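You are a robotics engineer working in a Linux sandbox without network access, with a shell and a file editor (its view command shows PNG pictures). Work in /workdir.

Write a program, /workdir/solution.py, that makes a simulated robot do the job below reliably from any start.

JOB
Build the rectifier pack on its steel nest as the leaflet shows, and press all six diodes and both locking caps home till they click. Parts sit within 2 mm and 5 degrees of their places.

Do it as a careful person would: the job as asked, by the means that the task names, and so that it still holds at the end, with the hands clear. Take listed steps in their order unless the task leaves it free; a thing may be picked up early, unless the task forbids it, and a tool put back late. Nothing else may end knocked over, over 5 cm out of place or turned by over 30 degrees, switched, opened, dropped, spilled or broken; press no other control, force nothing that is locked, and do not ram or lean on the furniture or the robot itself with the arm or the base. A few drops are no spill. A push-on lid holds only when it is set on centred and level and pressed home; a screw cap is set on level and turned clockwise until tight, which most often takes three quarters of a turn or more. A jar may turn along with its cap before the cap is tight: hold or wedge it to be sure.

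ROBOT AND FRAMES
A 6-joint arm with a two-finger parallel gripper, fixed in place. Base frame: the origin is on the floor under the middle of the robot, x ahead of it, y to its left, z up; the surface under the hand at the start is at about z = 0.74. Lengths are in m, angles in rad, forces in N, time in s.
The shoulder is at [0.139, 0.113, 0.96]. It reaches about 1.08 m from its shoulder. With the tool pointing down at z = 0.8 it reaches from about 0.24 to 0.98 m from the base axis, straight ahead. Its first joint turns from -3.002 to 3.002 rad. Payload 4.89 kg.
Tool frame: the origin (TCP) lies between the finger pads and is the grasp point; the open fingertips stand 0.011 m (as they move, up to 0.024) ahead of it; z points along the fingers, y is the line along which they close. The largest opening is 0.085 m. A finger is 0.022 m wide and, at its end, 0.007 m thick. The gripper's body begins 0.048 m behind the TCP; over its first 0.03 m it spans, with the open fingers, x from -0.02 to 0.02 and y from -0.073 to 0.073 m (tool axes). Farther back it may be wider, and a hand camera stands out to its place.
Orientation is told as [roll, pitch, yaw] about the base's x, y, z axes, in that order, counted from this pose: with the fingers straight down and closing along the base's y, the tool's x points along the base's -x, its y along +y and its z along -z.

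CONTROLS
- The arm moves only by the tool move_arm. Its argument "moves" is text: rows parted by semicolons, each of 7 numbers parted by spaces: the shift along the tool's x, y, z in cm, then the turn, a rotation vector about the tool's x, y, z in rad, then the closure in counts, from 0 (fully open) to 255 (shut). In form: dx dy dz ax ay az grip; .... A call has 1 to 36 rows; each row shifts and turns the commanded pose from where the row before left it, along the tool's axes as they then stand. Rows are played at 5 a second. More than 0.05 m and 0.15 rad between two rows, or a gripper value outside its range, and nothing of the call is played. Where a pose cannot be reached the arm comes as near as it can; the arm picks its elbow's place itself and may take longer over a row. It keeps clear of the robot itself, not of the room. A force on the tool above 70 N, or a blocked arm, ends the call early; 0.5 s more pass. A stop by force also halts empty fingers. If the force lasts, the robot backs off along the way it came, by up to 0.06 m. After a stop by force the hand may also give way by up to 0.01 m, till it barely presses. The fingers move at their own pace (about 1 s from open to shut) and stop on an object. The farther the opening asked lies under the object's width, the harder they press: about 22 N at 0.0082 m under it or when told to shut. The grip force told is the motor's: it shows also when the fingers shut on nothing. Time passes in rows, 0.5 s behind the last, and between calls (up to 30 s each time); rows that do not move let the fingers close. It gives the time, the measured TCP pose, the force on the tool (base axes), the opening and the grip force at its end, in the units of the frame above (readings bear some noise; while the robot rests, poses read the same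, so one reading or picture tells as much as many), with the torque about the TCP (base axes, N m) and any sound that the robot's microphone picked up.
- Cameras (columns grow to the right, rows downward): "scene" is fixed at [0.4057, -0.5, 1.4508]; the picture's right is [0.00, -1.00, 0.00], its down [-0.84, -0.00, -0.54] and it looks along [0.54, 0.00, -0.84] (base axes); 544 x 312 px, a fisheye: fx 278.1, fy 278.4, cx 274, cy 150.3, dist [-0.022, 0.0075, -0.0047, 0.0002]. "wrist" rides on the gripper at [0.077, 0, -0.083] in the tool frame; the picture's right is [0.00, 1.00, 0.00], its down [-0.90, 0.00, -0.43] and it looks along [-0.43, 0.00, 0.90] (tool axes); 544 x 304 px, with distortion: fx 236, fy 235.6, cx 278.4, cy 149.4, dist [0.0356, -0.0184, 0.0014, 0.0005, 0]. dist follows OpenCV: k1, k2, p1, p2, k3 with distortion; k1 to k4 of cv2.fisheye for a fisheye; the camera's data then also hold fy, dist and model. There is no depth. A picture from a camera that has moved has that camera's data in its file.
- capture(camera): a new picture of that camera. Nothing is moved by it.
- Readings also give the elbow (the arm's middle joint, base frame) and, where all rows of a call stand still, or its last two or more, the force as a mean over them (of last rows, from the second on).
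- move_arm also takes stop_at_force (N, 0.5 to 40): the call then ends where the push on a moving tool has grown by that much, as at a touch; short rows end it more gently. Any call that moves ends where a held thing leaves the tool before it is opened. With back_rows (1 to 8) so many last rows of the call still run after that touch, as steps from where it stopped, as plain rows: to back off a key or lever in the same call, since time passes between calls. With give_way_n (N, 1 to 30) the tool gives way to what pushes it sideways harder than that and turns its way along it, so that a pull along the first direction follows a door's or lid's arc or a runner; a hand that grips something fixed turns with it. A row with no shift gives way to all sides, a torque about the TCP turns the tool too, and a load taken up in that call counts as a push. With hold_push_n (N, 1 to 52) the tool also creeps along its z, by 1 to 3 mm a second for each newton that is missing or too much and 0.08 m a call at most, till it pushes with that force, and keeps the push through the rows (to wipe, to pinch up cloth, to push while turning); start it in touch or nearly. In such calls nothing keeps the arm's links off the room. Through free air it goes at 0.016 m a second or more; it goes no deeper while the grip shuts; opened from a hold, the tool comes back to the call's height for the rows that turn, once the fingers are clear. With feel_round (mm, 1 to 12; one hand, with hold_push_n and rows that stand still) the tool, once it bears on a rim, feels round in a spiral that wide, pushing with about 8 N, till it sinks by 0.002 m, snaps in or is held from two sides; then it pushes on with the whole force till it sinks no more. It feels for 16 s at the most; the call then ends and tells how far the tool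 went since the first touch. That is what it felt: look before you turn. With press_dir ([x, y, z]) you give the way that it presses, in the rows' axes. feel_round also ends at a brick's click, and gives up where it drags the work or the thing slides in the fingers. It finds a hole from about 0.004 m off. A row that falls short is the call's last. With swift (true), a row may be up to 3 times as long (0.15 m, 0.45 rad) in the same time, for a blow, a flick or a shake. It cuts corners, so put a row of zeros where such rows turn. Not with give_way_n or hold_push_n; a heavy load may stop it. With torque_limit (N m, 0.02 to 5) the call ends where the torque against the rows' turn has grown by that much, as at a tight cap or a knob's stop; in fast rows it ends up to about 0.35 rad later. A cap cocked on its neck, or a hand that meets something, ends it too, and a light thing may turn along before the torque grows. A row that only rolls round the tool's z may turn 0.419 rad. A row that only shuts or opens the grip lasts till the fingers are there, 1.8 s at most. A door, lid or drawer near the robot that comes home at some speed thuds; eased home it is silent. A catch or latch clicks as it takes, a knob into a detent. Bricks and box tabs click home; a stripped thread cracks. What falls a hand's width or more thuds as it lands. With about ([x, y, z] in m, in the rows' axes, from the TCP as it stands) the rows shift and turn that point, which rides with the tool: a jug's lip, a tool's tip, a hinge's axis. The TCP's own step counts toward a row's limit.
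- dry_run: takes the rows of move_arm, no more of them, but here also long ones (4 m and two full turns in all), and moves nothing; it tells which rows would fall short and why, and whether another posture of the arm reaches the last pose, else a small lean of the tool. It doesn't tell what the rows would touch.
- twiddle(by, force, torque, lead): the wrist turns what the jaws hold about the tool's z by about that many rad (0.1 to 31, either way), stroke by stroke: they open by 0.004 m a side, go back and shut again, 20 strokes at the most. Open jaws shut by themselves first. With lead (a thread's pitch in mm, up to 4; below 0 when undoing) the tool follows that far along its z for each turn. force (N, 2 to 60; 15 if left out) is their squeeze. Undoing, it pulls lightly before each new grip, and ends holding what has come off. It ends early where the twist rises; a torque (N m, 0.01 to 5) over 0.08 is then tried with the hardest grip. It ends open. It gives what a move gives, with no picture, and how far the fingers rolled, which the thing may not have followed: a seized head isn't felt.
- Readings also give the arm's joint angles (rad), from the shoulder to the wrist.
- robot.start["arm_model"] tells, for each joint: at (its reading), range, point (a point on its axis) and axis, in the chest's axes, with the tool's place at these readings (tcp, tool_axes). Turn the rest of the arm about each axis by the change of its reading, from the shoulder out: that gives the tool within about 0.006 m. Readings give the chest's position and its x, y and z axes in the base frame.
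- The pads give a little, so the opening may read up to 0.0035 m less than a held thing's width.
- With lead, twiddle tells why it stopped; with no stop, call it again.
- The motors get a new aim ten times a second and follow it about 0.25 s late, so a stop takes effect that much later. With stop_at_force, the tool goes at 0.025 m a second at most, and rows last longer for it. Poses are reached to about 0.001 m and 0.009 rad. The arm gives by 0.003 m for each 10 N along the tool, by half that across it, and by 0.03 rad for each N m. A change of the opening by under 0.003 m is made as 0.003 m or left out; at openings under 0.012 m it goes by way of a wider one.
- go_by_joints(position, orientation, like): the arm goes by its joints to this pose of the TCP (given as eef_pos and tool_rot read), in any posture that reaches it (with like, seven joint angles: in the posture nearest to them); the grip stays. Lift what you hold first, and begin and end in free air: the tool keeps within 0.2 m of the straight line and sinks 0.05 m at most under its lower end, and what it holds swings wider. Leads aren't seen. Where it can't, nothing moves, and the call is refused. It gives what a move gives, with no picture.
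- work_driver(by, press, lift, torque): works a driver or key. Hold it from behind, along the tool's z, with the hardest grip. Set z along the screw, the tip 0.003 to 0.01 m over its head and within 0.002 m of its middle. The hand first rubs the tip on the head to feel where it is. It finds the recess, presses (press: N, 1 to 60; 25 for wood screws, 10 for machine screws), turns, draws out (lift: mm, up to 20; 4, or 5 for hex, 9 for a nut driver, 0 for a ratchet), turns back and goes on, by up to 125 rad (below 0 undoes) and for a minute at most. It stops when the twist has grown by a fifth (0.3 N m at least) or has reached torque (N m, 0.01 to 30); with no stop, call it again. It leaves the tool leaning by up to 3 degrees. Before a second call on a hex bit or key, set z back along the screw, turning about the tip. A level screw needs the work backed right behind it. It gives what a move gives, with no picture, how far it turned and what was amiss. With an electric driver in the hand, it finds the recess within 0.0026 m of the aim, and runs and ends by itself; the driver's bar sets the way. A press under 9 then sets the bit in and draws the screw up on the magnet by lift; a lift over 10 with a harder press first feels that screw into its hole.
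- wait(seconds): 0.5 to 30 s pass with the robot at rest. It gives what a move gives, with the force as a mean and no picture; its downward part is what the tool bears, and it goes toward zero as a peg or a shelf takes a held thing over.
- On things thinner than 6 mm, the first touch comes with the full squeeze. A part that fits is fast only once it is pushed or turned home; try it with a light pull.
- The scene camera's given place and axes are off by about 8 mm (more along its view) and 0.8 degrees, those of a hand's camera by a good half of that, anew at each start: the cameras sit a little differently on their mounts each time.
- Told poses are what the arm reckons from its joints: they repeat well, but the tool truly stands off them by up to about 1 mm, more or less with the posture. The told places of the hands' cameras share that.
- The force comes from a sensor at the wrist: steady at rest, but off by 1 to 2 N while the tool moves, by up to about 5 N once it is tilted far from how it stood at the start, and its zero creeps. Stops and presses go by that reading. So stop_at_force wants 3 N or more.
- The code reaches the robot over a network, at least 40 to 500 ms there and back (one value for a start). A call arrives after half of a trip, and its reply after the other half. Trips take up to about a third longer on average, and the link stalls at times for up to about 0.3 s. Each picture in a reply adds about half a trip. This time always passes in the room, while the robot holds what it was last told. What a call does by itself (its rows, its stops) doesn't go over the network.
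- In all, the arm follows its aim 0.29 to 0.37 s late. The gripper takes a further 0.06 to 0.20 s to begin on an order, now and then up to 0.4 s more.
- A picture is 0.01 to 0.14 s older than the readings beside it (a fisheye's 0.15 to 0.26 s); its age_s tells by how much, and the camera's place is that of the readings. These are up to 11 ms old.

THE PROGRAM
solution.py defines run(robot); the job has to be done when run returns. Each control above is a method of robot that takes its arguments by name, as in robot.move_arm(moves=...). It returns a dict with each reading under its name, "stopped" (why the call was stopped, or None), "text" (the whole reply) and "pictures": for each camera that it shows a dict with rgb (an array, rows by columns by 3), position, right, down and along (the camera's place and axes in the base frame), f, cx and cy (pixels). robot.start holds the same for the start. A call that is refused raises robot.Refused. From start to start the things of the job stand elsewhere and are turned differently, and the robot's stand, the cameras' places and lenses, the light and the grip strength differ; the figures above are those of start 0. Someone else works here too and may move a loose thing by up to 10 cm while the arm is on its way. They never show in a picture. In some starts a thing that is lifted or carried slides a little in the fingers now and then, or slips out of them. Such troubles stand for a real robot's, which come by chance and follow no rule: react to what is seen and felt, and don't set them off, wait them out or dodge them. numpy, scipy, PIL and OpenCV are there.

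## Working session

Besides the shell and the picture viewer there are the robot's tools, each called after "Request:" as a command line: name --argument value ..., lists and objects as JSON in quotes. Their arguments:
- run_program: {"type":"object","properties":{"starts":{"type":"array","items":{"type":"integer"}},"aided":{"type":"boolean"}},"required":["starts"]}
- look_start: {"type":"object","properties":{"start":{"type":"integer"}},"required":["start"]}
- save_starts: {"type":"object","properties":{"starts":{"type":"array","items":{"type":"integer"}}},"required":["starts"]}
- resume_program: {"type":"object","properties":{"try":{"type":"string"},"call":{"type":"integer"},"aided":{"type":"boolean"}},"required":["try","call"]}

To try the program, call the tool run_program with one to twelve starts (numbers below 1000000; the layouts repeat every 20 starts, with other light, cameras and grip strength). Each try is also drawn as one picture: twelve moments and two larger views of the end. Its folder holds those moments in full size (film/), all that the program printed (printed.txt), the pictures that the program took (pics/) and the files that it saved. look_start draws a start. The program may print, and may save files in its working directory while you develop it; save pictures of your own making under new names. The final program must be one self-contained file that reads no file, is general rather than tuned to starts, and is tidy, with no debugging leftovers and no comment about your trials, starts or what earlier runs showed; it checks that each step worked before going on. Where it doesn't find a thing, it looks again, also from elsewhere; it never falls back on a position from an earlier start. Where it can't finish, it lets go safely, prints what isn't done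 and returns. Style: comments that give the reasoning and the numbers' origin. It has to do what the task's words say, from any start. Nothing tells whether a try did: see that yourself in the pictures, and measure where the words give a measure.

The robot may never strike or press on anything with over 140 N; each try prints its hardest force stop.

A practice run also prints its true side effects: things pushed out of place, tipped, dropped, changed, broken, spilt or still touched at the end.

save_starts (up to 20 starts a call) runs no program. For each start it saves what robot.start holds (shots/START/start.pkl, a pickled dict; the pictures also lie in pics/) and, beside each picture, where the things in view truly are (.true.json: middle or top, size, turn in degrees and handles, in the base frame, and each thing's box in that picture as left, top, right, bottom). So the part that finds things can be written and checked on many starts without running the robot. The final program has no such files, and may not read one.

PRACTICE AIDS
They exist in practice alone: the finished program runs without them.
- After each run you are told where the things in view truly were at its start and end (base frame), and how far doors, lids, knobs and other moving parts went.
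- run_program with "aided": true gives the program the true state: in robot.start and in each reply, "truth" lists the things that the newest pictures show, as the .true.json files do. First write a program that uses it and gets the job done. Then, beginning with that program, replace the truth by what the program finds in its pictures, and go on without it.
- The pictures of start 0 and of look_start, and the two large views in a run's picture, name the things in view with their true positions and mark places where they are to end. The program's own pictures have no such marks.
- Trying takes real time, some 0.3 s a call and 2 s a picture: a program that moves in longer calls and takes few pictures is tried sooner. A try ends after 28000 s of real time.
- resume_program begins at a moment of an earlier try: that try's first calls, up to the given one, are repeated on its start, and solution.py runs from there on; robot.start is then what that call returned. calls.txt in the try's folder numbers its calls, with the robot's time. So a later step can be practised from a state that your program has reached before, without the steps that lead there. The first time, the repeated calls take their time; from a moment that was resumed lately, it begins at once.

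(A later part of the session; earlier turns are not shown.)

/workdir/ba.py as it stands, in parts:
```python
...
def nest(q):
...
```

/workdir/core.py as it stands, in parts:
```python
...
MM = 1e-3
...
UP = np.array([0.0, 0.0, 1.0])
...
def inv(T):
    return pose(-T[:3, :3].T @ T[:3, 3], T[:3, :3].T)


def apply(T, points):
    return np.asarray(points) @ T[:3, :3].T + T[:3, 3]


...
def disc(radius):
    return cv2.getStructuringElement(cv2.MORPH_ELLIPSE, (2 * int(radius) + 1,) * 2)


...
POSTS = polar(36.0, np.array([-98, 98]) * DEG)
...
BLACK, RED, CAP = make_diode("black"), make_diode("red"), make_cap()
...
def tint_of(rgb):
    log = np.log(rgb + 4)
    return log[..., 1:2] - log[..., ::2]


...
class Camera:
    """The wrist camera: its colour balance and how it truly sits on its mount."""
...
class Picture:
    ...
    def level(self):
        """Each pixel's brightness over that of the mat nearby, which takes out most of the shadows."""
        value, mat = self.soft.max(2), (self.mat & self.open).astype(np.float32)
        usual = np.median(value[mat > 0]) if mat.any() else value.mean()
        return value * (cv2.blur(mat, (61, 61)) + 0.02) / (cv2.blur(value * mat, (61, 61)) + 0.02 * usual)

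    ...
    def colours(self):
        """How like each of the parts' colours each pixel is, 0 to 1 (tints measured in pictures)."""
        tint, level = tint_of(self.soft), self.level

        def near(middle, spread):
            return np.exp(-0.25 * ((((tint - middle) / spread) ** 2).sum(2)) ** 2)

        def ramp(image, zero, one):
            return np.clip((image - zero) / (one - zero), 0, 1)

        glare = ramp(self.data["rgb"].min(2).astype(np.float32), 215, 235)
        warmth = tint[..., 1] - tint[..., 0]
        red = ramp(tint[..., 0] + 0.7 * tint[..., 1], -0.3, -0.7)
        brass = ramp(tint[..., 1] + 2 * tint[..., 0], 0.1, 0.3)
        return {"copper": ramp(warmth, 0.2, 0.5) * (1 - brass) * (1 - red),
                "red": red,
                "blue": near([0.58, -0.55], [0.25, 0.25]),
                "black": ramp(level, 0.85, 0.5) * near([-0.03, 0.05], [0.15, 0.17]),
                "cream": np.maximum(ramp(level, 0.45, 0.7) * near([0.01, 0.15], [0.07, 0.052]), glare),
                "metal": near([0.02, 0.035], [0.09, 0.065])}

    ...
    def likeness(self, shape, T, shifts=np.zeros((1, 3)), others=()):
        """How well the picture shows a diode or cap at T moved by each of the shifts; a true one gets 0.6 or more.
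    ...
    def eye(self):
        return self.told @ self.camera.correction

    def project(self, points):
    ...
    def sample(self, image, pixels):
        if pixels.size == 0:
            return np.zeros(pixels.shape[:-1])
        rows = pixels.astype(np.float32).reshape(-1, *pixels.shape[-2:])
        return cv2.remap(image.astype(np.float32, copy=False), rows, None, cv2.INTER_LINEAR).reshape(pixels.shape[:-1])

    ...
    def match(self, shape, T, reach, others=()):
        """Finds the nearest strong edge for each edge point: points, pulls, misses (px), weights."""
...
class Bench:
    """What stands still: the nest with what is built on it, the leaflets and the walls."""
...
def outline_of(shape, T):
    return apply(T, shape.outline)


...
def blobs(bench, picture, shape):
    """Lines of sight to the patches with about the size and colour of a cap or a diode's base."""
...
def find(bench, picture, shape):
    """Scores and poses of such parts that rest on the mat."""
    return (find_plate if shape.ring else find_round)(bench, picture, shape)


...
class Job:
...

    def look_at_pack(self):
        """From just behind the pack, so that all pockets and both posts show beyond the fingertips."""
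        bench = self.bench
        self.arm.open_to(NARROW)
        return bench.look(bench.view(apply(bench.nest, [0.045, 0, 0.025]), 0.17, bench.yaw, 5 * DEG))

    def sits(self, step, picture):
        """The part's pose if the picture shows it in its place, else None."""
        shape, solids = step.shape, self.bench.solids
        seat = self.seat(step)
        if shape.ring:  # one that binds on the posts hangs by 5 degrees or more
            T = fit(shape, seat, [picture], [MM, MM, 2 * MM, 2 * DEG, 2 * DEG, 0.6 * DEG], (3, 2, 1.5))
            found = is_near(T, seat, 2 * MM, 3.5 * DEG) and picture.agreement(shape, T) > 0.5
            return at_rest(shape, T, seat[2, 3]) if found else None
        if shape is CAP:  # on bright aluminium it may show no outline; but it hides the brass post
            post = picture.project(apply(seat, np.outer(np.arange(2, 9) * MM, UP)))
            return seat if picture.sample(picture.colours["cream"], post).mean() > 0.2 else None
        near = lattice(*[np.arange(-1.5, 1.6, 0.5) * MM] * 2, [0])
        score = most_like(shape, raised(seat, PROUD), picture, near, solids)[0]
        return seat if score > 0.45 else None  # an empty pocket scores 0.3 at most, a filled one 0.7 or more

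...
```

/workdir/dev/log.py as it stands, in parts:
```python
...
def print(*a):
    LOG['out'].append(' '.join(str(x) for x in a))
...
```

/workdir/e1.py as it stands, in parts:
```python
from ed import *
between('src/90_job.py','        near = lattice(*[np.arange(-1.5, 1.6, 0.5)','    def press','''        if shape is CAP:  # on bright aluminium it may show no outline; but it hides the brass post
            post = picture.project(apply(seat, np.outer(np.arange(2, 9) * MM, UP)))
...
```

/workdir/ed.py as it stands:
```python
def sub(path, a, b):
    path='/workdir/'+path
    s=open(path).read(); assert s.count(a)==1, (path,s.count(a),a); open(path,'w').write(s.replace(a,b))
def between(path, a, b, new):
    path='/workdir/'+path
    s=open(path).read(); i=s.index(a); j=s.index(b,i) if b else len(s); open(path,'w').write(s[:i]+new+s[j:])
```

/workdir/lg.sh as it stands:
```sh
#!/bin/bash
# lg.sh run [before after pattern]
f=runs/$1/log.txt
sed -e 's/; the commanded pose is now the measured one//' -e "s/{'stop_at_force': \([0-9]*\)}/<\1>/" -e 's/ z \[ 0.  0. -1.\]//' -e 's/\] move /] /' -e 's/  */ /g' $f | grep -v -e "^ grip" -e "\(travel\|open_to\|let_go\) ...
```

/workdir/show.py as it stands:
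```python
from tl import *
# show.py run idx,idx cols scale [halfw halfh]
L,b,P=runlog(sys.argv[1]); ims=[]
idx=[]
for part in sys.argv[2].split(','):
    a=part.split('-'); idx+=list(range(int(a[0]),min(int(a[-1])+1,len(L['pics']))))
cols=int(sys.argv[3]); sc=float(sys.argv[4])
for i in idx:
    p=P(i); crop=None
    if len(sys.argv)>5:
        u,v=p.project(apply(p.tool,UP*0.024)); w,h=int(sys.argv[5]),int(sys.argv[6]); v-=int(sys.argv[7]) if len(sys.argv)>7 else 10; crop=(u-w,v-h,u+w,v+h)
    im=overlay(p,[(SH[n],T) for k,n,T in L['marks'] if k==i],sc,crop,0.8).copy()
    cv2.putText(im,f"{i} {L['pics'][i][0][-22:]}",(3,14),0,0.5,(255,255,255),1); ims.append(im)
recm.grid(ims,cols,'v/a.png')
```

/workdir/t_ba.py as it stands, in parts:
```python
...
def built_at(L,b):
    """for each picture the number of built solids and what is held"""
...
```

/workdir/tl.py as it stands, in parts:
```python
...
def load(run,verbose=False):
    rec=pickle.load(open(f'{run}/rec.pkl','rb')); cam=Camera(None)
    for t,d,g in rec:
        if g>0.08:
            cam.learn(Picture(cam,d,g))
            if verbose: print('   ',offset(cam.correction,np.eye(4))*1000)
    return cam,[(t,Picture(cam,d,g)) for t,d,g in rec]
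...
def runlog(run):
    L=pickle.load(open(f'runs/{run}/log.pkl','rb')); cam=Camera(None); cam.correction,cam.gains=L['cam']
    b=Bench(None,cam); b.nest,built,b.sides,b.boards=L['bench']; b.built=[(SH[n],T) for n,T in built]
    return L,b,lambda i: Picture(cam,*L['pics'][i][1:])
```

View /workdir/v/a.png

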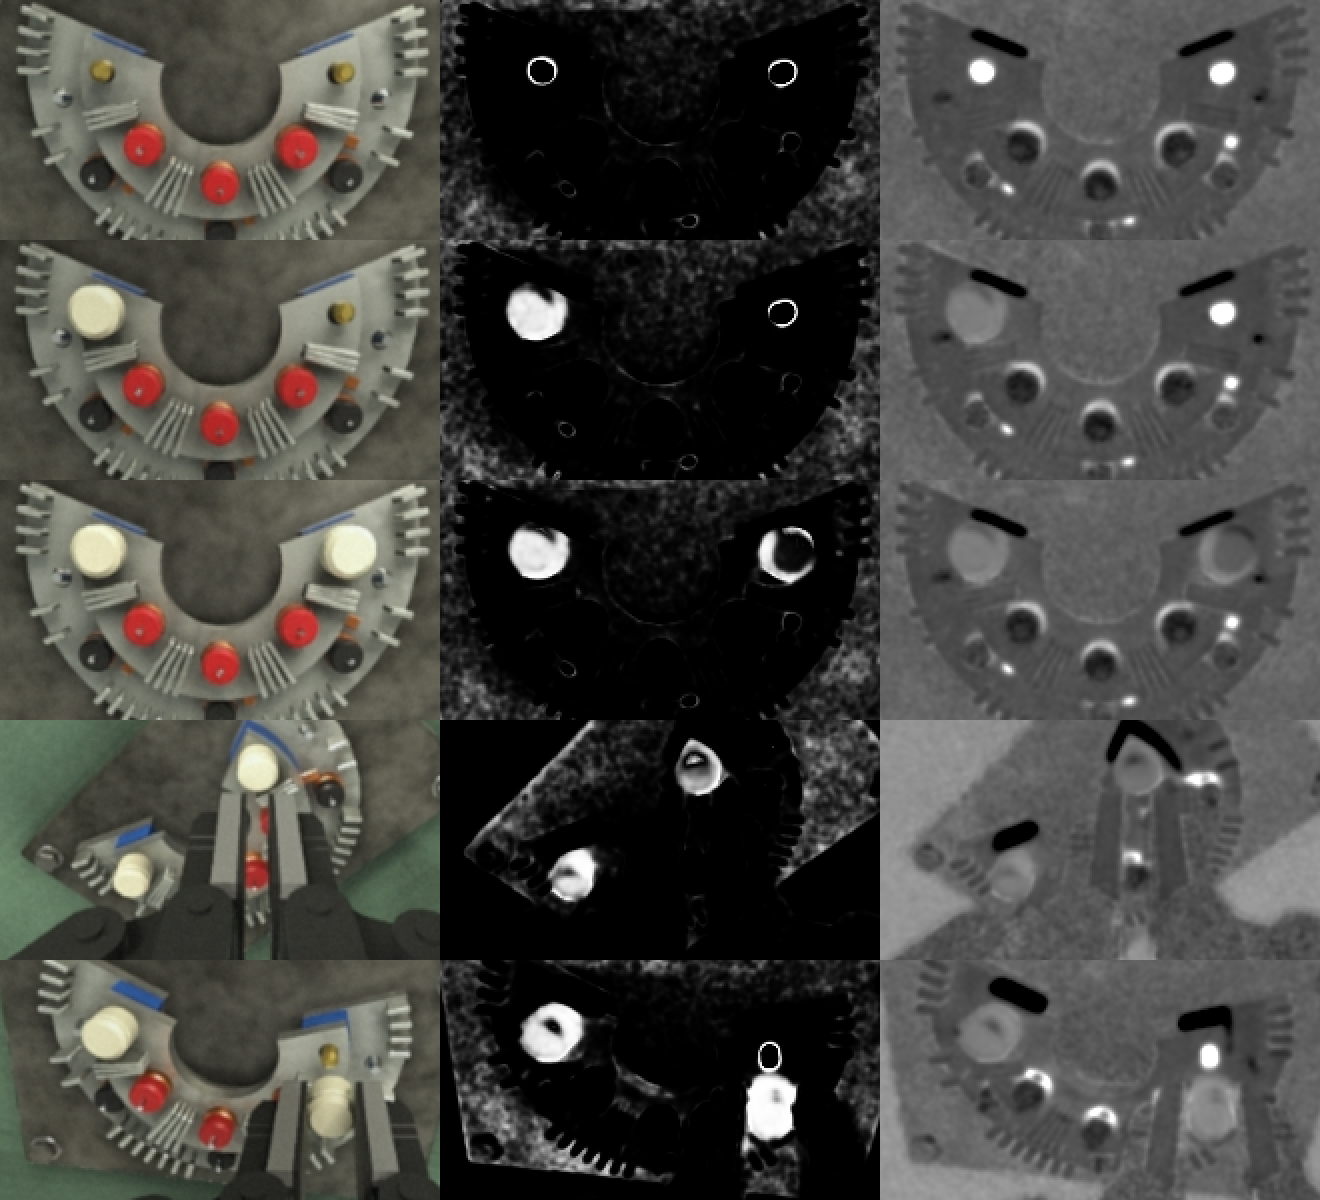

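```bash
cd /workdir && cat > t_m.py <<'E'
from tl import *
import os
out={}
for run in sorted(os.listdir('runs')):
    if run[:3] not in ('019','020','022'): continue
    L,b,P=runlog(run)
    top=np.max([cv2.GaussianBlur(d['rgb'],(0,0),1.5).reshape(-1,3).max(0) for _,d,_ in L['pics'][:70]],0)
    rows=[];px=[]
    for k,n,T in L['marks']:
        if n=='locking cap' and 'look_round' not in L['pics'][k][0]:
            p=P(k); m=np.zeros(p.mat.shape,np.uint8)
            cv2.fillConvexPoly(m,cv2.convexHull(np.round(p.project(outline_of(CAP,T))).astype(np.int32)),1)
            m=(cv2.erode(m,disc(2))>0)&p.open
            if m.sum()>10:
                rows.append(p.colours['cream'][m].mean()); px.append(np.c_[p.soft[m],tint_of(p.soft)[m],p.level[m],p.colours['cream'][m]])
    px=np.vstack(px); bad=px[px[:,6]<0.3]
    out[run]=px
    print(run,top,L['cam'][1],'cream min/med %.2f %.2f'%(min(rows),np.median(rows)),'bad %.2f'%(len(bad)/len(px)),np.median(bad,0)[:6] if len(bad) else '')
pickle.dump(out,open('cappx.pkl','wb'))
E
python3 t_m.py
```

```text
019_start12 [253 250 242] [0.97 1.   1.04] cream min/med 0.96 0.99 bad 0.00 [47.98 47.56 40.32 -0.    0.16  0.5 ]
019_start13 [255 255 255] [0.97 1.   1.02] cream min/med 0.97 0.99 bad 0.00 [71.64 71.12 58.37 -0.    0.17  0.48]Traceback (most recent call last):
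  File "/workdir/t_m.py", line 16, in <module>
    px=np.vstack(px); bad=px[px[:,6]<0.3]
    return _nx.concatenate(arrs, 0, dtype=dtype, casting=casting)
           ~~~~~~~~~~~~~~~^^^^^^^^^^^^^^^^^^^^^^^^^^^^^^^^^^^^^^^
ValueError: need at least one array to concatenate
```

```bash
cd /workdir && sed -i 's/    px=np.vstack(px); bad/    if not px: continue\n    px=np.vstack(px); bad/' t_m.py && python3 t_m.py
```

```text
019_start12 [253 250 242] [0.97 1.   1.04] cream min/med 0.96 0.99 bad 0.00 [47.98 47.56 40.32 -0.    0.16  0.5 ]
019_start13 [255 255 255] [0.97 1.   1.02] cream min/med 0.97 0.99 bad 0.00 [71.64 71.12 58.37 -0.    0.17  0.48]
019_start15 [255 255 255] [0.98 1.   1.01] cream min/med 0.63 0.99 bad 0.01 [223.35 221.75 206.61  -0.01   0.07   1.76]
019_start16 [255 255 255] [0.99 1.   1.04] cream min/med 0.94 0.98 bad 0.00 [59.02 59.36 49.43  0.01  0.17  0.42]
019_start17 [255 255 251] [0.97 1.   1.08] cream min/med 0.76 0.98 bad 0.01 [217.54 217.31 202.5   -0.     0.07   1.74]
019_start18 [255 255 255] [1.09 1.   0.93] cream min/med 0.85 0.98 bad 0.00 [81.3  82.91 70.99  0.02  0.15  0.5 ]
019_start19 [225 221 219] [0.95 1.   1.03] cream min/med 0.97 0.99 bad 0.00 [101.76 102.14  94.99   0.     0.07   1.13]
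019_start20 [255 255 255] [0.97 1.   1.01] cream min/med 0.95 0.99 bad 0.00 [55.54 57.54 48.36  0.03  0.16  0.48]
019_start21 [254 254 252] [1. 1. 1.] cream min/med 0.96 0.99 bad 0.00 [47.66 47.35 39.91 -0.01  0.16  0.46]
019_start22 [255 255 255] [1.03 1.   0.98] cream min/med 0.98 0.99 bad 0.00 [52.57 54.44 44.55  0.03  0.19  0.48]
019_start23 [255 255 255] [1.02 1.   1.06] cream min/med 0.92 0.99 bad 0.01 [48.86 48.89 40.29 -0.    0.17  0.45]
020_start0 [255 255 255] [1.01 1.   0.99] cream min/med 0.96 0.99 bad 0.00 [53.89 55.09 47.29  0.01  0.15  0.48]
020_start1 [255 255 255] [1.01 1.   0.97] cream min/med 0.78 0.98 bad 0.00 [191.87 192.29 179.46   0.01   0.07   1.42]
020_start14 [255 255 255] [0.99 1.   0.98] cream min/med 0.86 0.98 bad 0.00 [74.9  77.09 63.88  0.03  0.18  0.45]
020_start19 [236 232 225] [0.95 1.   1.03] cream min/med 0.81 0.99 bad 0.00 [195.27 200.8  186.4    0.03   0.07   2.15]
020_start24 [255 255 255] [1.   1.   1.03] cream min/med 0.96 0.99 bad 0.00 [39.14 39.2  31.81  0.01  0.2   0.41]
020_start25 [255 255 255] [0.97 1.   1.02] cream min/med 0.94 0.99 bad 0.00 [33.41 31.65 25.01 -0.05  0.2   0.49]
020_start26 [255 255 255] [1.01 1.   1.02] cream min/med 0.98 0.99 bad 0.00 
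020_start27 [254 255 252] [0.98 1.   1.03] cream min/med 0.97 0.99 bad 0.00 [52.87 53.5  43.86  0.01  0.18  0.52]
020_start28 [255 255 255] [1.   1.   0.97] cream min/med 0.98 0.99 bad 0.00 [159.18 160.73 145.06   0.02   0.12   0.77]
020_start29 [253 255 255] [1.02 1.   0.96] cream min/med 0.93 0.99 bad 0.01 [34.78 35.18 28.48  0.02  0.16  0.39]
020_start30 [255 255 255] [0.92 1.   1.08] cream min/med 0.96 0.99 bad 0.00 [223.06 238.57 219.6    0.07   0.08   2.21]
020_start31 [255 255 255] [1.   1.   0.95] cream min/med 0.96 1.00 bad 0.01 [43.6  43.83 36.55  0.01  0.16  0.48]
022_start32 [250 255 255] [1.04 1.   0.98] cream min/med 0.95 0.99 bad 0.01 [48.47 49.2  41.11  0.02  0.17  0.44]
022_start33 [255 255 255] [1.01 1.   0.97] cream min/med 0.98 1.00 bad 0.00 
022_start34 [255 255 255] [0.99 1.   1.02] cream min/med 0.96 0.99 bad 0.00 [59.27 59.47 49.53  0.    0.17  0.48]
022_start35 [255 255 255] [0.99 1.   1.  ] cream min/med 0.95 0.98 bad 0.00 [69.5  69.94 57.55  0.01  0.18  0.51]
022_start36 [255 255 255] [1.03 1.   0.98] cream min/med 0.96 1.00 bad 0.00 [43.6  44.36 36.89  0.02  0.15  0.44]
022_start37 [254 255 255] [1.   1.   1.03] cream min/med 0.96 0.99 bad 0.00 [46.41 47.2  39.18  0.01  0.18  0.5 ]
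022_start38 [255 255 255] [1.02 1.   0.96] cream min/med 0.94 1.00 bad 0.01 [62.25 63.01 53.65  0.02  0.16  0.46]
022_start39 [255 255 255] [0.99 1.   0.99] cream min/med 0.94 0.99 bad 0.00 [204.88 206.87 192.07   0.01   0.07   1.34]
022_start40 [248 242 236] [0.94 1.   1.03] cream min/med 0.95 0.99 bad 0.00 [43.11 42.79 35.43 -0.01  0.18  0.47]
022_start41 [255 255 255] [0.98 1.   1.08] cream min/med 0.56 0.96 bad 0.04 [220.65 228.66 217.75   0.03   0.06   1.79]
022_start42 [255 255 249] [1.03 1.   0.98] cream min/med 0.91 0.99 bad 0.00 
022_start43 [250 247 240] [0.98 1.   1.04] cream min/med 0.91 0.99 bad 0.00 [55.69 56.37 48.22  0.01  0.16  0.49]
```

```bash
cd /workdir && cat > e2.py <<'E'
from ed import *
sub('src/40_vision.py','''        glare = ramp(self.data["rgb"].min(2).astype(np.float32), 215, 235)
''','''        # Where the lamp shines on a cap, its tint is washed out or the picture is clipped.
        glare = np.maximum(ramp(level, 1.5, 1.75) * near([0.02, 0.07], [0.08, 0.07]),
                           ramp(self.data["rgb"].min(2).astype(np.float32), 215, 235))
''')
sub('src/90_job.py','''        if shape is CAP:  # on bright aluminium it may show no outline; but it hides the brass post
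            post = picture.project(apply(seat, np.outer(np.arange(2, 9) * MM, UP)))
            return seat if picture.sample(picture.colours["cream"], post).mean() > 0.2 else None
''','''        if shape is CAP:  # on bright aluminium it may show no outline; but it hides the brass post
            post = picture.project(apply(seat, np.outer(np.arange(2, 9) * MM, UP)))
            yellowness = picture.sample(tint_of(picture.soft)[..., 1], post)  # brass has 0.6, a cap under 0.2
            return seat if yellowness.max() < 0.3 else None
''')
E
cp core.py core_old.py; ./build.sh; cp core.py core_old.py; python3 e2.py && ./build.sh && cat > t_m.py <<'E'
from tl import *
from t_ba import built_at
import os, core_old as O
part=int(sys.argv[1])
for run in [r for r in sorted(os.listdir('runs')) if r[:3] in ('019','020','022')][part::2]:
    L,b,P=runlog(run); info=built_at(L,b); full=list(b.built)
    oc=O.Camera(None); oc.correction,oc.gains=L['cam']
    ob=O.Bench(None,oc); ob.nest,ob.sides,ob.boards=b.nest,b.sides,b.boards
    OS={s.name:s for s in (O.NEST,O.LARGE,O.FRAME,O.SMALL,O.BLACK,O.RED,O.CAP)}
    d=[];y=[[],[]];extra=[]
    for k,n,T in L['marks']:
        if n=='locking cap' and 'look_' not in L['pics'][k][0] and k<80:
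            d.append((O.Picture(oc,*L['pics'][k][1:]).likeness(O.CAP,T)[0],P(k).likeness(CAP,T)[0]))
    for k,(w,_,_) in enumerate(L['pics'][:70]):
        if 'look_at_pack' in w and info[k][0]>=7:
            p=P(k)
            for post in POSTS:
                v=p.sample(tint_of(p.soft)[...,1],p.project(apply(b.nest@full[1][1],post*MM+np.outer(np.arange(22,29)*MM,UP)))).max()
                y[int(v>0.3)].append(v)
    nb=[0,0]
    for k in range(2,5):
        b.built=full[:1]; ob.built=[(O.NEST,np.eye(4))]
        p,q=P(k),O.Picture(oc,*L['pics'][k][1:])
        nb[0]+=len(list(O.blobs(ob,q,O.CAP))); nb[1]+=len(list(blobs(b,p,CAP)))
        A,B=O.find(ob,q,O.CAP),find(b,p,CAP)
        if len(A)!=len(B): extra.append((k,[(round(s,2),*np.round(apply(inv(b.nest),T[:3,3])[:2]*1000)) for s,T in A],[(round(s,2),*np.round(apply(inv(b.nest),T[:3,3])[:2]*1000)) for s,T in B]))
    d=np.array(d)
    if len(d): print(run,'min old/new',d.min(0),'worst change %.2f'%(d[:,1]-d[:,0]).min(),'cap %.2f brass %.2f'%(max(y[0],default=0),min(y[1],default=9)),nb,str(extra).replace('np.float64',''),flush=True)
E
(python3 t_m.py 0 > v/0.txt & python3 t_m.py 1 > v/1.txt; wait); cat v/0.txt v/1.txt | sort
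```

```text
019_start12 min old/new [0.83 0.83] worst change -0.00 cap 0.14 brass 0.65 [11, 12] []
019_start13 min old/new [0.84 0.84] worst change 0.00 cap 0.13 brass 0.62 [13, 13] []
019_start15 min old/new [0.85 0.85] worst change 0.00 cap 0.12 brass 0.61 [22, 24] []
019_start16 min old/new [0.87 0.87] worst change 0.00 cap 0.14 brass 0.63 [20, 21] []
019_start17 min old/new [0.74 0.74] worst change 0.00 cap 0.14 brass 0.64 [23, 23] [(4, [((0.83), (-104.0), (-290.0))], [((0.82), (-90.0), (-105.0)), ((0.83), (-104.0), (-290.0))])]
019_start18 min old/new [0.81 0.81] worst change 0.00 cap 0.10 brass 0.64 [16, 17] []
019_start19 min old/new [0.84 0.84] worst change 0.00 cap 0.14 brass 0.65 [8, 7] []
019_start20 min old/new [0.83 0.83] worst change 0.00 cap 0.14 brass 0.63 [9, 9] [(2, [((1.04), (99.0), (-74.0))], [((1.04), (99.0), (-74.0)), ((0.81), (-44.0), (-127.0))])]
019_start21 min old/new [0.87 0.87] worst change 0.00 cap 0.14 brass 0.65 [4, 2] []
019_start22 min old/new [0.84 0.84] worst change 0.00 cap 0.15 brass 0.62 [14, 15] []
019_start23 min old/new [0.85 0.85] worst change 0.00 cap 0.14 brass 0.65 [9, 9] []
020_start0 min old/new [0.85 0.85] worst change -0.00 cap 0.14 brass 0.64 [10, 10] []
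020_start1 min old/new [0.92 0.92] worst change 0.00 cap 0.11 brass 0.62 [16, 17] []
020_start14 min old/new [0.79 0.79] worst change 0.00 cap 0.12 brass 0.63 [20, 20] []
020_start19 min old/new [0.82 0.82] worst change 0.00 cap 0.14 brass 0.65 [7, 8] []
020_start24 min old/new [0.82 0.82] worst change -0.00 cap 0.15 brass 0.65 [6, 6] []
020_start25 min old/new [0.82 0.81] worst change -0.01 cap 0.15 brass 0.66 [8, 10] []
020_start26 min old/new [0.84 0.84] worst change 0.00 cap 0.14 brass 0.65 [6, 7] []
020_start27 min old/new [0.76 0.76] worst change 0.00 cap 0.00 brass 0.63 [13, 15] []
020_start28 min old/new [0.83 0.83] worst change 0.00 cap 0.03 brass 0.63 [14, 14] []
020_start29 min old/new [0.8  0.78] worst change -0.03 cap 0.16 brass 0.64 [9, 7] []
020_start30 min old/new [0.87 0.87] worst change 0.00 cap 0.14 brass 0.66 [16, 15] []
020_start31 min old/new [0.82 0.82] worst change 0.00 cap 0.15 brass 0.64 [6, 10] []
022_start32 min old/new [0.89 0.89] worst change -0.00 cap 0.15 brass 0.65 [12, 11] []
022_start33 min old/new [0.84 0.84] worst change 0.00 cap 0.14 brass 0.62 [15, 15] []
022_start34 min old/new [0.84 0.84] worst change 0.00 cap 0.14 brass 0.64 [22, 24] []
022_start35 min old/new [0.86 0.86] worst change 0.00 cap 0.14 brass 0.64 [16, 16] []
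022_start36 min old/new [0.79 0.79] worst change 0.00 cap 0.14 brass 0.63 [9, 12] []
022_start37 min old/new [0.77 0.77] worst change -0.00 cap 0.14 brass 0.64 [9, 8] []
022_start38 min old/new [0.86 0.86] worst change 0.00 cap 0.15 brass 0.63 [4, 4] []
022_start39 min old/new [0.88 0.88] worst change 0.00 cap 0.13 brass 0.63 [6, 7] []
022_start40 min old/new [0.72 0.72] worst change 0.00 cap 0.14 brass 0.63 [12, 11] []
022_start41 min old/new [0.85 0.86] worst change 0.00 cap 0.11 brass 0.62 [22, 20] []
022_start42 min old/new [0.86 0.86] worst change 0.00 cap 0.14 brass 0.63 [18, 21] []
022_start43 min old/new [0.82 0.82] worst change -0.00 cap 0.13 brass 0.67 [24, 23] [(4, [((1.03), (-45.0), (-277.0))], [((1.03), (-45.0), (-277.0)), ((0.93), (117.0), (15.0))])]
```

```bash
cd /workdir && grep -h "^    sits .*\[" runs/019*/log.txt runs/020*/log.txt runs/021*/log.txt | awk '{print $2}' | sort -n | head -12 | xargs;  grep -h "^    sits [0-9.]*$" runs/019*/log.txt runs/020*/log.txt | awk '{printf "%.2f\n", int($2*20)/20}' | sort -n | uniq -c | xargs; grep -n "found locking cap" runs/022_start43/log.txt | head -5; ./lg.sh 022_start40 12 16 "Trying"; ./lg.sh 022_start33 6 8 "Trying";  ./lg.sh 022_start43 6 8 "Trying"
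```

```text
0.23 0.51 0.6 0.6 0.61 0.61 0.61 0.61 0.62 0.62 0.63 0.63
1 0.25 1 0.30 1 0.35 2 0.40 1 0.55 4 0.70 14 0.75 35 0.80 84 0.85 10 0.90 4 0.95 21 1.00 15 1.05
27:   found locking cap 0.92 [ -45.4 -276.2    0. ] yaw -0.1 z [0. 0. 1.]
28:   found locking cap 0.98 [116.5  15.    0. ] yaw 0.1 z [0. 0. 1.]
33:   found locking cap 1.05 [115.9  14.6   0. ] yaw 0.1 z [0. 0. 1.]
42:   found locking cap 1.03 [ -45.1 -276.5    0. ] yaw -0.2 z [0. 0. 1.]
420:   found locking cap 1.05 [116.5  15.3   0. ] yaw 0.1 z [0. 0. 1.]
[52] pic 12 take
 held black diode moved [ 0.69 -0.13 0. ] [-0. 0. -0.] agree 0.34 like 0.62
[53] take tips [-121.2 -27.5 62.1] gap 11.7 30N F [-0.1 0. -0.3] 
[55] pic 13 put/sight
 held black diode moved [ 0.44 -0.29 0. ] [-0. 0. -0.] agree 0.44 like 0.70
 sight [50.9 -0.4 18.5] yaw -90.2 z [ 0. -0. 1.]
[56] put tips [50.6 -1.5 47.4] gap 11.7 30N F [-0.6 -0.1 0.6] 
[57] put/feel <8> tips [50.8 -1.3 30.3] gap 11.7 30N F [-0.1 -0.1 2.9] 
[62] pic 14 look_at_pack
 sits 0.0
 sits 0.0
 sits 0.0
Trying again: the black diode doesn't sit in its place
[64] pic 15 recover/look_at_pack
 sits 0.0
 sits 0.0
 sits 0.0
[66] pic 16 recover/look_round
[68] pic 17 recover/look_round
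 found black diode 0.67 [-68.6 -54.3 6.3] yaw -124.4 z [-0.57 -0.82 0. ]
 free black diode 0.42 [165.4 11. 12.1] yaw -153.1 z [ 0.68 0.35 -0.64]
 free black diode 0.74 [52.8 1. 21.3] yaw -165.1 z [-0.53 -0.23 0.82]
 take black diode shift [49.5 -0.8 52.1] yaw -105.1 z [ 0.05 0.17 -0.98] open 24.1 cost 5.37
[71] recover/retrieve/take/feel <5> tips [50.9 3.6 28.2] gap 24.0 0N F [-0.5 -0.9 0.3] 
Trying again: the fingers missed the black diode
[77] pic 18 recover/look_at_pack
 sits 1.0
[79] recover/finish/press/feel <4> tips [50.6 -0.4 34.6] gap 6.0 0N F [-0.2 -0.7 0.6] 
[80] recover/finish/press/feel <26> tips [51.6 -0.1 31.4] gap 1.5 22N F [0.2 0.1 3. ] stopped in row 20: TOUCH ['heard: snap']
 press True
[85] pic 19 approach
 found black diode 0.72 [ 22. -279.9 6.3] yaw 129.4 z [-0.63 0.77 0. ]
 take black diode tip [ 14.7 -271.1 25.6] yaw 129.4 open 23.5 cost 0.00
[87] take/feel <5> tips [ 14.8 -271. 1.8] gap 24.0 0N F [ 0.1 -0.3 0.5] 
[89] take tips [ 14.6 -271. 61.3] gap 12.3 27N F [ 0.2 -0.7 -0.4] 
[91] pic 20 stand_up
 held black diode moved [-1.05 0.11 0.08] [-0. -2.7 0. ] agree 0.43 like 0.71
[93] stand_up/set_down/feel <8> tips [-97.8 33. 19.8] gap 12.3 28N F [-0.6 2.4 0.8] 
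[94] stand_up/set_down/feel <3> tips [-97.8 32.8 11.2] gap 12.3 27N F [-1. 2.7 2. ] 
[99] pic 21 approach
 found black diode 0.71 [-68.3 -55. 6.3] yaw -125.0 z [-0.57 -0.82 0. ]
[31] pic 8 look_at_pack
 sits 1.0
[34] pic 9 approach
 found black diode 0.75 [-107.4 4.7 6.3] yaw -5.6 z [ 1. -0.1 0. ]
 take black diode tip [-96.1 2.4 25.6] yaw -13.6 open 24.4 cost 2.67
[37] take/feel <5> tips [-96.2 2.2 1.5] gap 23.7 0N F [-0.1 0. 0.5] 
Trying again: the fingers missed the black diode
[43] pic 10 recover/look_at_pack
 sits 0.0
 sits 0.0
 sits 0.0
[45] pic 11 recover/look_round
[47] pic 12 recover/look_round
 found black diode 0.70 [-174.7 14.3 6.3] yaw -47.3 z [ 0.68 -0.73 0. ]
 found black diode 0.76 [-175.5 14.4 6.3] yaw -44.3 z [ 0.72 -0.7 0. ]
--
[269] take/feel <5> tips [-120.8 -55.9 8.7] gap 22.1 0N F [ 0.4 -0.3 0.7] 
[271] pic 48 take
 held red diode moved [ 0.15 -0.05 0. ] [-0. 0. -0.] agree 0.30 like 0.56
[272] take tips [-121. -55.7 62.5] gap 11.3 35N F [-0.2 -0.2 -0.3] 
[274] pic 49 put/sight
 held red diode moved [ 1.43 -0.02 0. ] [-0. 0. 0.] agree 0.50 like 0.65
Trying again: the red diode slid in the fingers
[275] cover/free/lay_aside/set_down/travel tips [-148.7 0.4 38.6] gap 0.0 27N F [-0.4 -0.1 0.1] stopped in row 8: the held thing left the tool 
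Trying again: stopped in row 8: the held thing left the tool
[280] pic 50 recover/look_round
[282] pic 51 recover/look_round
 found red diode 0.84 [-120. -8.3 6.3] yaw -60.9 z [ 0.49 -0.87 0. ]
 free red diode 0.59 [-119.9 -8.2 9.1] yaw 131.7 z [ 0.5 -0.83 -0.26]
[285] pic 52 approach
 found red diode 0.77 [-119.8 -8.7 6.3] yaw -60.9 z [ 0.49 -0.87 0. ]
 take red diode tip [-114.2 -18.7 25.6] yaw -60.9 open 23.5 cost 0.00
[287] take/feel <5> tips [-114. -18.3 2. ] gap 23.9 0N F [ 0.3 -0.2 0.3] 
 found locking cap 1.06 [-129.5 49.5 0. ] yaw 0.1 z [0. 0. 1.]
 take locking cap put [-129.5 49.5 30.3] yaw -179.9 open 25.0 cost 0.00
[350] take/feel <5> tips [-129.2 49.2 6.3] gap 24.8 0N F [-0.4 -0.6 0.8] 
[352] pic 62 take
 held locking cap moved [-0.17 -0.27 0. ] [ 0. -0. 0.] agree 0.79 like 0.99
[353] take tips [-129.2 49.2 62.1] gap 3.9 0N F [-0.7 0. 0. ] stopped in row 4: the held thing left the tool 
Trying again: stopped in row 4: the held thing left the tool
[358] pic 63 recover/look_round
[360] pic 64 recover/look_round
 found locking cap 1.07 [-132.6 47.8 0. ] yaw 0.1 z [0. 0. 1.]
 found locking cap 1.02 [-132.5 47.6 0. ] yaw 0.1 z [0. 0. 1.]
 free locking cap 0.13 [-251.8 29.1 8.5] yaw 0.1 z [-0.05 -0.02 1. ]
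[363] pic 65 approach
 found locking cap 1.06 [-132.2 47.8 0. ] yaw 0.1 z [0. 0. 1.]
 take locking cap put [-132.2 47.8 30.3] yaw -164.9 open 25.0 cost 0.00
```

```bash
cd /workdir && cat > t_m.py <<'E'
import glob,re,numpy as np
np.set_printoptions(suppress=True,precision=2,linewidth=200)
R={}
for f in sorted(glob.glob('runs/019*/log.txt')+glob.glob('runs/02[01]*/log.txt')):
    ls=open(f).read().split('\n'); name=None
    for i,l in enumerate(ls):
        m=re.match(r'   held (\w+ \w+)',l)
        if m: name=m.group(1)
        if l.startswith('    left') and 'diode' in name and '021_start12' not in f:
            v=[float(x) for x in re.findall(r'-?\d+\.?\d*',l)]
            F=[float(x) for x in re.findall(r'-?\d+\.?\d*',ls[i-1].split('F [')[1].split(']')[0])]
            tips=[float(x) for x in re.findall(r'-?\d+\.?\d*',ls[i-1].split('tips [')[1].split(']')[0])]
            bad=any("doesn't sit" in x for x in ls[i:i+12])
            R.setdefault(name,[]).append([v[0],v[1],v[2],*F,*tips,'TOUCH' in ls[i-1],bad])
            if bad: print(f,name,np.array(R[name][-1]))
for n,r in R.items():
    r=np.array(r); print(n,len(r),'left pct',np.percentile(r[:,0],[5,25,50,75,90,95,99]),'xy err',np.percentile(np.hypot(r[:,1],r[:,2]),[50,90,99]),'touch',r[:,9].mean(),'Fz',np.percentile(r[:,5],[25,50,75,90,95,99]))
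    print(r[(r[:,5]>1.8)|(r[:,9]>0)])
E
python3 t_m.py | head -80
```

```text
black diode 87 left pct [2.41 2.83 3.15 3.65 3.96 4.03 4.3 ] xy err [0.43 0.67 0.99] touch 0.0 Fz [0.75 1.4  2.6  3.3  4.1  4.64]
[[  3.8    0.    -0.39  -0.2   -0.2    2.    52.4   -1.    30.4    0.     0.  ]
 [  4.28   0.34   0.27  -0.9   -0.4    4.6   31.1  -41.8   30.4    0.     0.  ]
 [  3.7   -0.03   0.11  -1.2    0.8    3.1   52.    -0.7   30.6    0.     0.  ]
 [  3.84  -0.25  -0.52  -1.1    0.8    2.7   50.8   -2.5   30.8    0.     0.  ]
 [  3.49   0.59  -0.23  -0.2    0.7    2.    30.9   41.6   30.7    0.     0.  ]
 [  3.6   -0.14  -0.24   0.1    0.2    2.5   31.2  -42.    30.4    0.     0.  ]
 [  3.71   0.02  -0.04  -0.5   -0.1    2.3   51.9   -0.6   30.6    0.     0.  ]
 [  3.7    0.69   0.04  -0.6    0.9    2.6   52.2   -0.6   30.6    0.     0.  ]
 [  3.65  -0.19  -0.05  -0.3   -0.3    3.3   52.    -0.7   30.4    0.     0.  ]
 [  4.     0.22   0.59   0.4    0.3    2.6   52.7   -0.7   30.4    0.     0.  ]
 [  3.48   0.57  -0.13  -0.2    0.2    3.2   52.5   -0.3   30.3    0.     0.  ]
 [  3.98   0.28  -0.52  -0.1    0.4    2.6   52.1   -1.5   30.6    0.     0.  ]
 [  3.85   0.42   0.37   0.    -0.4    3.1   30.5  -42.4   30.5    0.     0.  ]
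 [  3.7    0.47  -0.1    0.1   -0.5    2.9   30.7   41.8   30.6    0.     0.  ]
 [  4.     0.45   0.14  -1.1    0.6    4.1   51.8   -2.    30.7    0.     0.  ]
 [  4.4    0.11   0.36  -0.4    0.3    4.9   31.   -40.8   30.7    0.     0.  ]
 [  3.53   0.47  -0.1   -0.9    0.2    2.1   30.8   41.8   30.5    0.     0.  ]
 [  3.7    0.2    0.32   1.3    0.5    3.2   52.1   -0.6   30.4    0.     0.  ]
 [  3.39   0.27   0.03   0.4    0.6    3.1   30.7  -42.3   30.1    0.     0.  ]
 [  3.4    0.73  -0.74   0.8    1.1    2.4   31.1   41.2   30.5    0.     0.  ]
 [  3.4    0.09   0.05  -0.9    0.3    2.8   29.8  -41.9   30.4    0.     0.  ]
 [  3.65   0.25   0.    -0.4    0.2    2.2   30.3   42.3   30.3    0.     0.  ]
 [  3.68  -0.3   -0.32  -0.6    0.6    3.2   51.3   -0.4   30.4    0.     0.  ]
 [  3.4    0.29  -0.5    0.     1.     1.9   29.9   41.9   30.     0.     0.  ]
 [  4.18  -0.24  -0.95  -1.9   -0.2    4.5   51.4   -1.5   30.7    0.     0.  ]
 [  4.04  -0.01  -0.66  -1.4   -1.2    4.    29.5   41.6   30.3    0.     0.  ]
 [  3.05   0.39  -0.64  -0.3    0.     2.5   52.3   -0.7   30.3    0.     0.  ]
 [  3.65  -0.3   -0.38  -0.1   -0.1    3.    29.6   41.9   30.5    0.     0.  ]
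 [  3.16  -0.07  -0.27  -0.3    0.8    2.6   51.6   -0.1   30.3    0.     0.  ]
 [  4.     0.48  -0.35  -0.4   -0.1    4.3   31.5   41.9   30.3    0.     0.  ]
 [  3.6    0.49  -0.07  -0.4   -0.8    3.8   51.7   -0.7   30.6    0.     0.  ]
 [  2.95  -0.2   -0.5    0.3   -0.3    3.3   30.5  -43.    29.8    0.     0.  ]
 [  3.48   0.17  -0.     0.6   -0.2    2.5   30.5   42.3   30.4    0.     0.  ]
 [  3.7   -0.02  -0.32  -0.7    1.     3.1   52.2   -0.5   30.5    0.     0.  ]
 [  4.22   0.36  -0.57  -0.9    0.2    4.1   51.9   -1.2   30.7    0.     0.  ]
 [  3.46   0.15   0.48  -0.1    0.3    2.4   30.9  -41.6   30.6    0.     0.  ]
 [  3.12  -0.02  -0.47   0.2   -0.5    2.5   30.    41.8   30.5    0.     0.  ]
 [  3.3    0.    -0.44  -0.1   -0.2    1.9   30.    42.3   30.4    0.     0.  ]]
red diode 84 left pct [2.31 2.6  2.8  3.   3.11 3.35 3.46] xy err [0.4  0.72 0.95] touch 0.0 Fz [0.1  0.5  0.9  1.6  2.11 2.83]
[[  3.07   0.6    0.26  -0.7    1.1    2.8   17.8   23.3   43.6    0.     0.  ]
 [  3.     0.38  -0.27   0.6    0.     2.2   29.8   -1.    43.4    0.     0.  ]
 [  3.3    0.02  -0.23  -0.1   -0.4    2.5   29.6   -0.5   43.3    0.     0.  ]
 [  2.9    0.    -0.15  -0.3   -0.8    3.    17.1   23.7   43.3    0.     0.  ]
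 [  2.8    0.53   0.16  -0.1   -0.7    2.4   18.3  -23.4   43.5    0.     0.  ]]
```

```bash
cd /workdir && python3 -c "
import json;print(json.load(open('shots/0/pics/000_wrist.true.json'))['things'][:2])"; cat > t_m.py <<'E'
import glob,re,numpy as np
np.set_printoptions(suppress=True,precision=2,linewidth=200)
R={}
for f in sorted(glob.glob('runs/019*/log.txt')+glob.glob('runs/02[02]*/log.txt')):
    ls=open(f).read().split('\n')
    for i,l in enumerate(ls):
        m=re.match(r'   held (\w+ \w+) moved \[(.*?)\]',l)
        if m: R.setdefault((m.group(1),ls[i-1].split()[-1]),[]).append([float(x) for x in m.group(2).split()])
for k,r in sorted(R.items()): print(k,len(r),np.median(r,0),np.std(r,0))
E
python3 t_m.py; python3 show.py 022_start40 12,13,14 3 5 50 50 0
```

```text
[{'name': 'large heat sink', 'centre': [0.531, -0.284, 0.754], 'size': [0.13, 0.089, 0.028], 'yaw': -166.0, 'tilt': 0, 'foot_top_z': [0.74, 0.768], 'box': [176, 28, 247, 117]}, {'name': 'lead frame', 'centre': [0.703, -0.299, 0.744], 'size': [0.089, 0.064, 0.008], 'yaw': -153.0, 'tilt': 0, 'foot_top_z': [0.74, 0.748], 'box': [193, 145, 238, 190]}]
('black diode', 'put') 36 [ 0.23 -0.13  0.  ] [0.18 0.2  0.  ]
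('black diode', 'put/sight') 73 [ 0.3  -0.07  0.  ] [0.22 0.2  0.  ]
('black diode', 'stand_up') 109 [-0.49 -0.02  0.07] [0.62 0.18 0.05]
('black diode', 'take') 109 [-0.04 -0.06  0.  ] [0.31 0.11 0.  ]
('lead frame', 'put') 12 [ 0.06 -0.25 -0.41] [0.24 0.35 0.83]
('lead frame', 'put/sight') 24 [ 0.1   0.   -0.42] [0.39 0.38 0.24]
('locking cap', 'put') 22 [-0.07 -0.01  0.  ] [0.08 0.07 0.  ]
('locking cap', 'put/sight') 62 [-0.07  0.02  0.  ] [0.07 0.07 0.  ]
('locking cap', 'take') 85 [-0.18 -0.02  0.  ] [0.31 0.1  0.  ]
('red diode', 'put') 33 [0.31 0.01 0.  ] [0.33 0.13 0.  ]
('red diode', 'put/sight') 74 [0.27 0.01 0.  ] [0.31 0.13 0.  ]
('red diode', 'stand_up') 106 [-0.39 -0.03  0.09] [0.45 0.16 0.05]
('red diode', 'take') 108 [-0.05 -0.06  0.  ] [0.31 0.16 0.  ]
```

View /workdir/v/a.png

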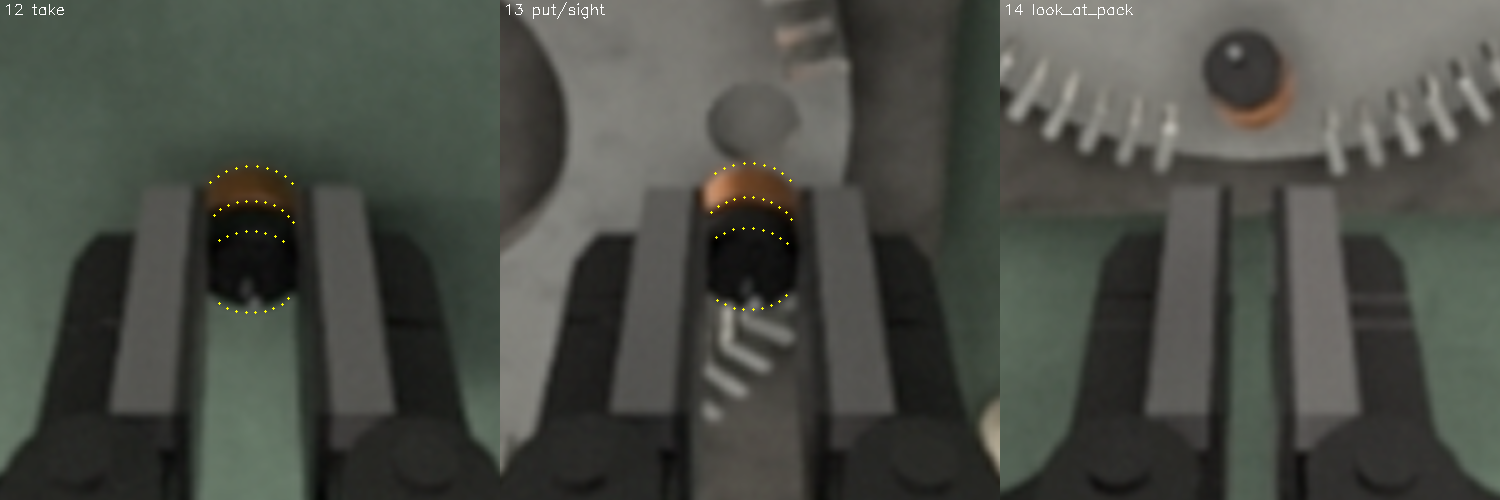

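```bash
cd /workdir && sed -n '/    def look_at_pack/,/    def add_next/p' src/90_job.py
```

```text
    def look_at_pack(self):
        """From just behind the pack, so that all pockets and both posts show beyond the fingertips."""
        bench = self.bench
        self.arm.open_to(NARROW)
        return bench.look(bench.view(apply(bench.nest, [0.045, 0, 0.025]), 0.17, bench.yaw, 5 * DEG))

    def sits(self, step, picture):
        """The part's pose if the picture shows it in its place, else None."""
        shape, solids = step.shape, self.bench.solids
        seat = self.seat(step)
        if shape.ring:  # one that binds on the posts hangs by 5 degrees or more
            T = fit(shape, seat, [picture], [MM, MM, 2 * MM, 2 * DEG, 2 * DEG, 0.6 * DEG], (3, 2, 1.5))
            found = is_near(T, seat, 2 * MM, 3.5 * DEG) and picture.agreement(shape, T) > 0.5
            return at_rest(shape, T, seat[2, 3]) if found else None
        if shape is CAP:  # on bright aluminium it may show no outline; but it hides the brass post
            post = picture.project(apply(seat, np.outer(np.arange(2, 9) * MM, UP)))
            yellowness = picture.sample(tint_of(picture.soft)[..., 1], post)  # brass has 0.6, a cap under 0.2
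            return seat if yellowness.max() < 0.3 else None
        near = lattice(*[np.arange(-1.5, 1.6, 0.5) * MM] * 2, [0])
        score = most_like(shape, raised(seat, PROUD), picture, near, solids)[0]
        return seat if score > 0.45 else None  # an empty pocket scores 0.3 at most, a filled one 0.7 or more

    def press(self, shape, T):
        """Presses a diode or cap home in one stroke, and returns whether it is home; it clicks at 11 to 18 N."""
        arm, bench = self.arm, self.bench
        tool = tips_at(apply(T, UP * shape.length), hand_axes(bench.yaw), NARROW)
        arm.open_to(NARROW)
        bench.travel(raised(tool, 12 * MM))
        touched = arm.feel(-UP * (10.5 * MM - PROUD), 4)
        height, arm.clicked = arm.pose[2, 3] - tool[2, 3], False
        if not touched or height < PROUD + 1.6 * MM:  # else it stands askew
            for force in (26, 40):
                arm.feel(-UP * (force * 0.6 + 5) * MM, force, 0.8 * MM)  # the arm gives by 0.5 mm a newton
                height = arm.pose[2, 3] - tool[2, 3]
                if height < (0.7 if arm.clicked else -0.6) * MM:  # home, or the fingers have slid past it
                    break
        self.hand.let_go(7 * MM)  # wider first: so narrow an opening may have shut on the lead
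        return height < 2 * MM if arm.clicked else abs(height) < 0.6 * MM  # no click if it was home before

    def finish(self, picture):
        """Presses home and ticks off a part of the kind in work that sits in its place; returns whether one did."""
        for step in self.to_do:
            T = self.sits(step, picture) if step.shape is self.to_do[0].shape else None
            if T is not None and (step.shape.ring or self.press(step.shape, T)):
                self.bench.built.append((step.shape, inv(self.bench.nest) @ T))
                self.to_do = [other for other in self.to_do if other is not step]
                return True
        return False

    def tap_down(self, step):
        """Frees a plate that binds on its pins or posts: the fingers straddle one and the other in turn."""
        arm, shape = self.arm, step.shape
        holes = (LARGE_HOLES if shape is LARGE else POSTS - [4, 0, 0]) * MM  # pads behind the small sink's fins
        arm.open_to(10 * MM)
        for hole in [*apply(self.seat(step), holes + UP * shape.ring[3])] * 2:
            self.bench.travel(tips_at(hole + UP * (step.entry + 6 * MM), hand_axes(self.bench.yaw), arm.gap))
            arm.feel(-UP * (step.entry + 9 * MM), 8)

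    def recover(self, step):
        """Frees the hand and looks where the part has got to; returns whether it is in its place after all."""
        hand, seat = self.hand, self.seat(step)
        hand.free()
        if hand.last_place is None:
            return False
        if apart(hand.last_place, self.bench.nest[:3, 3]) < 0.1 and self.finish(self.look_at_pack()):
            return True
        T = hand.look_round(step.shape, hand.last_place)
        if T is None:
            return False
        if step.shape.ring and is_near(at_rest(step.shape, T, seat[2, 3]), seat, 3 * MM, 4 * DEG) and not self.tapped:
            self.tapped = True
            self.tap_down(step)
            return self.recover(step)
        hand.retrieve(step.shape, T)
        return False

    def add_next(self):
```

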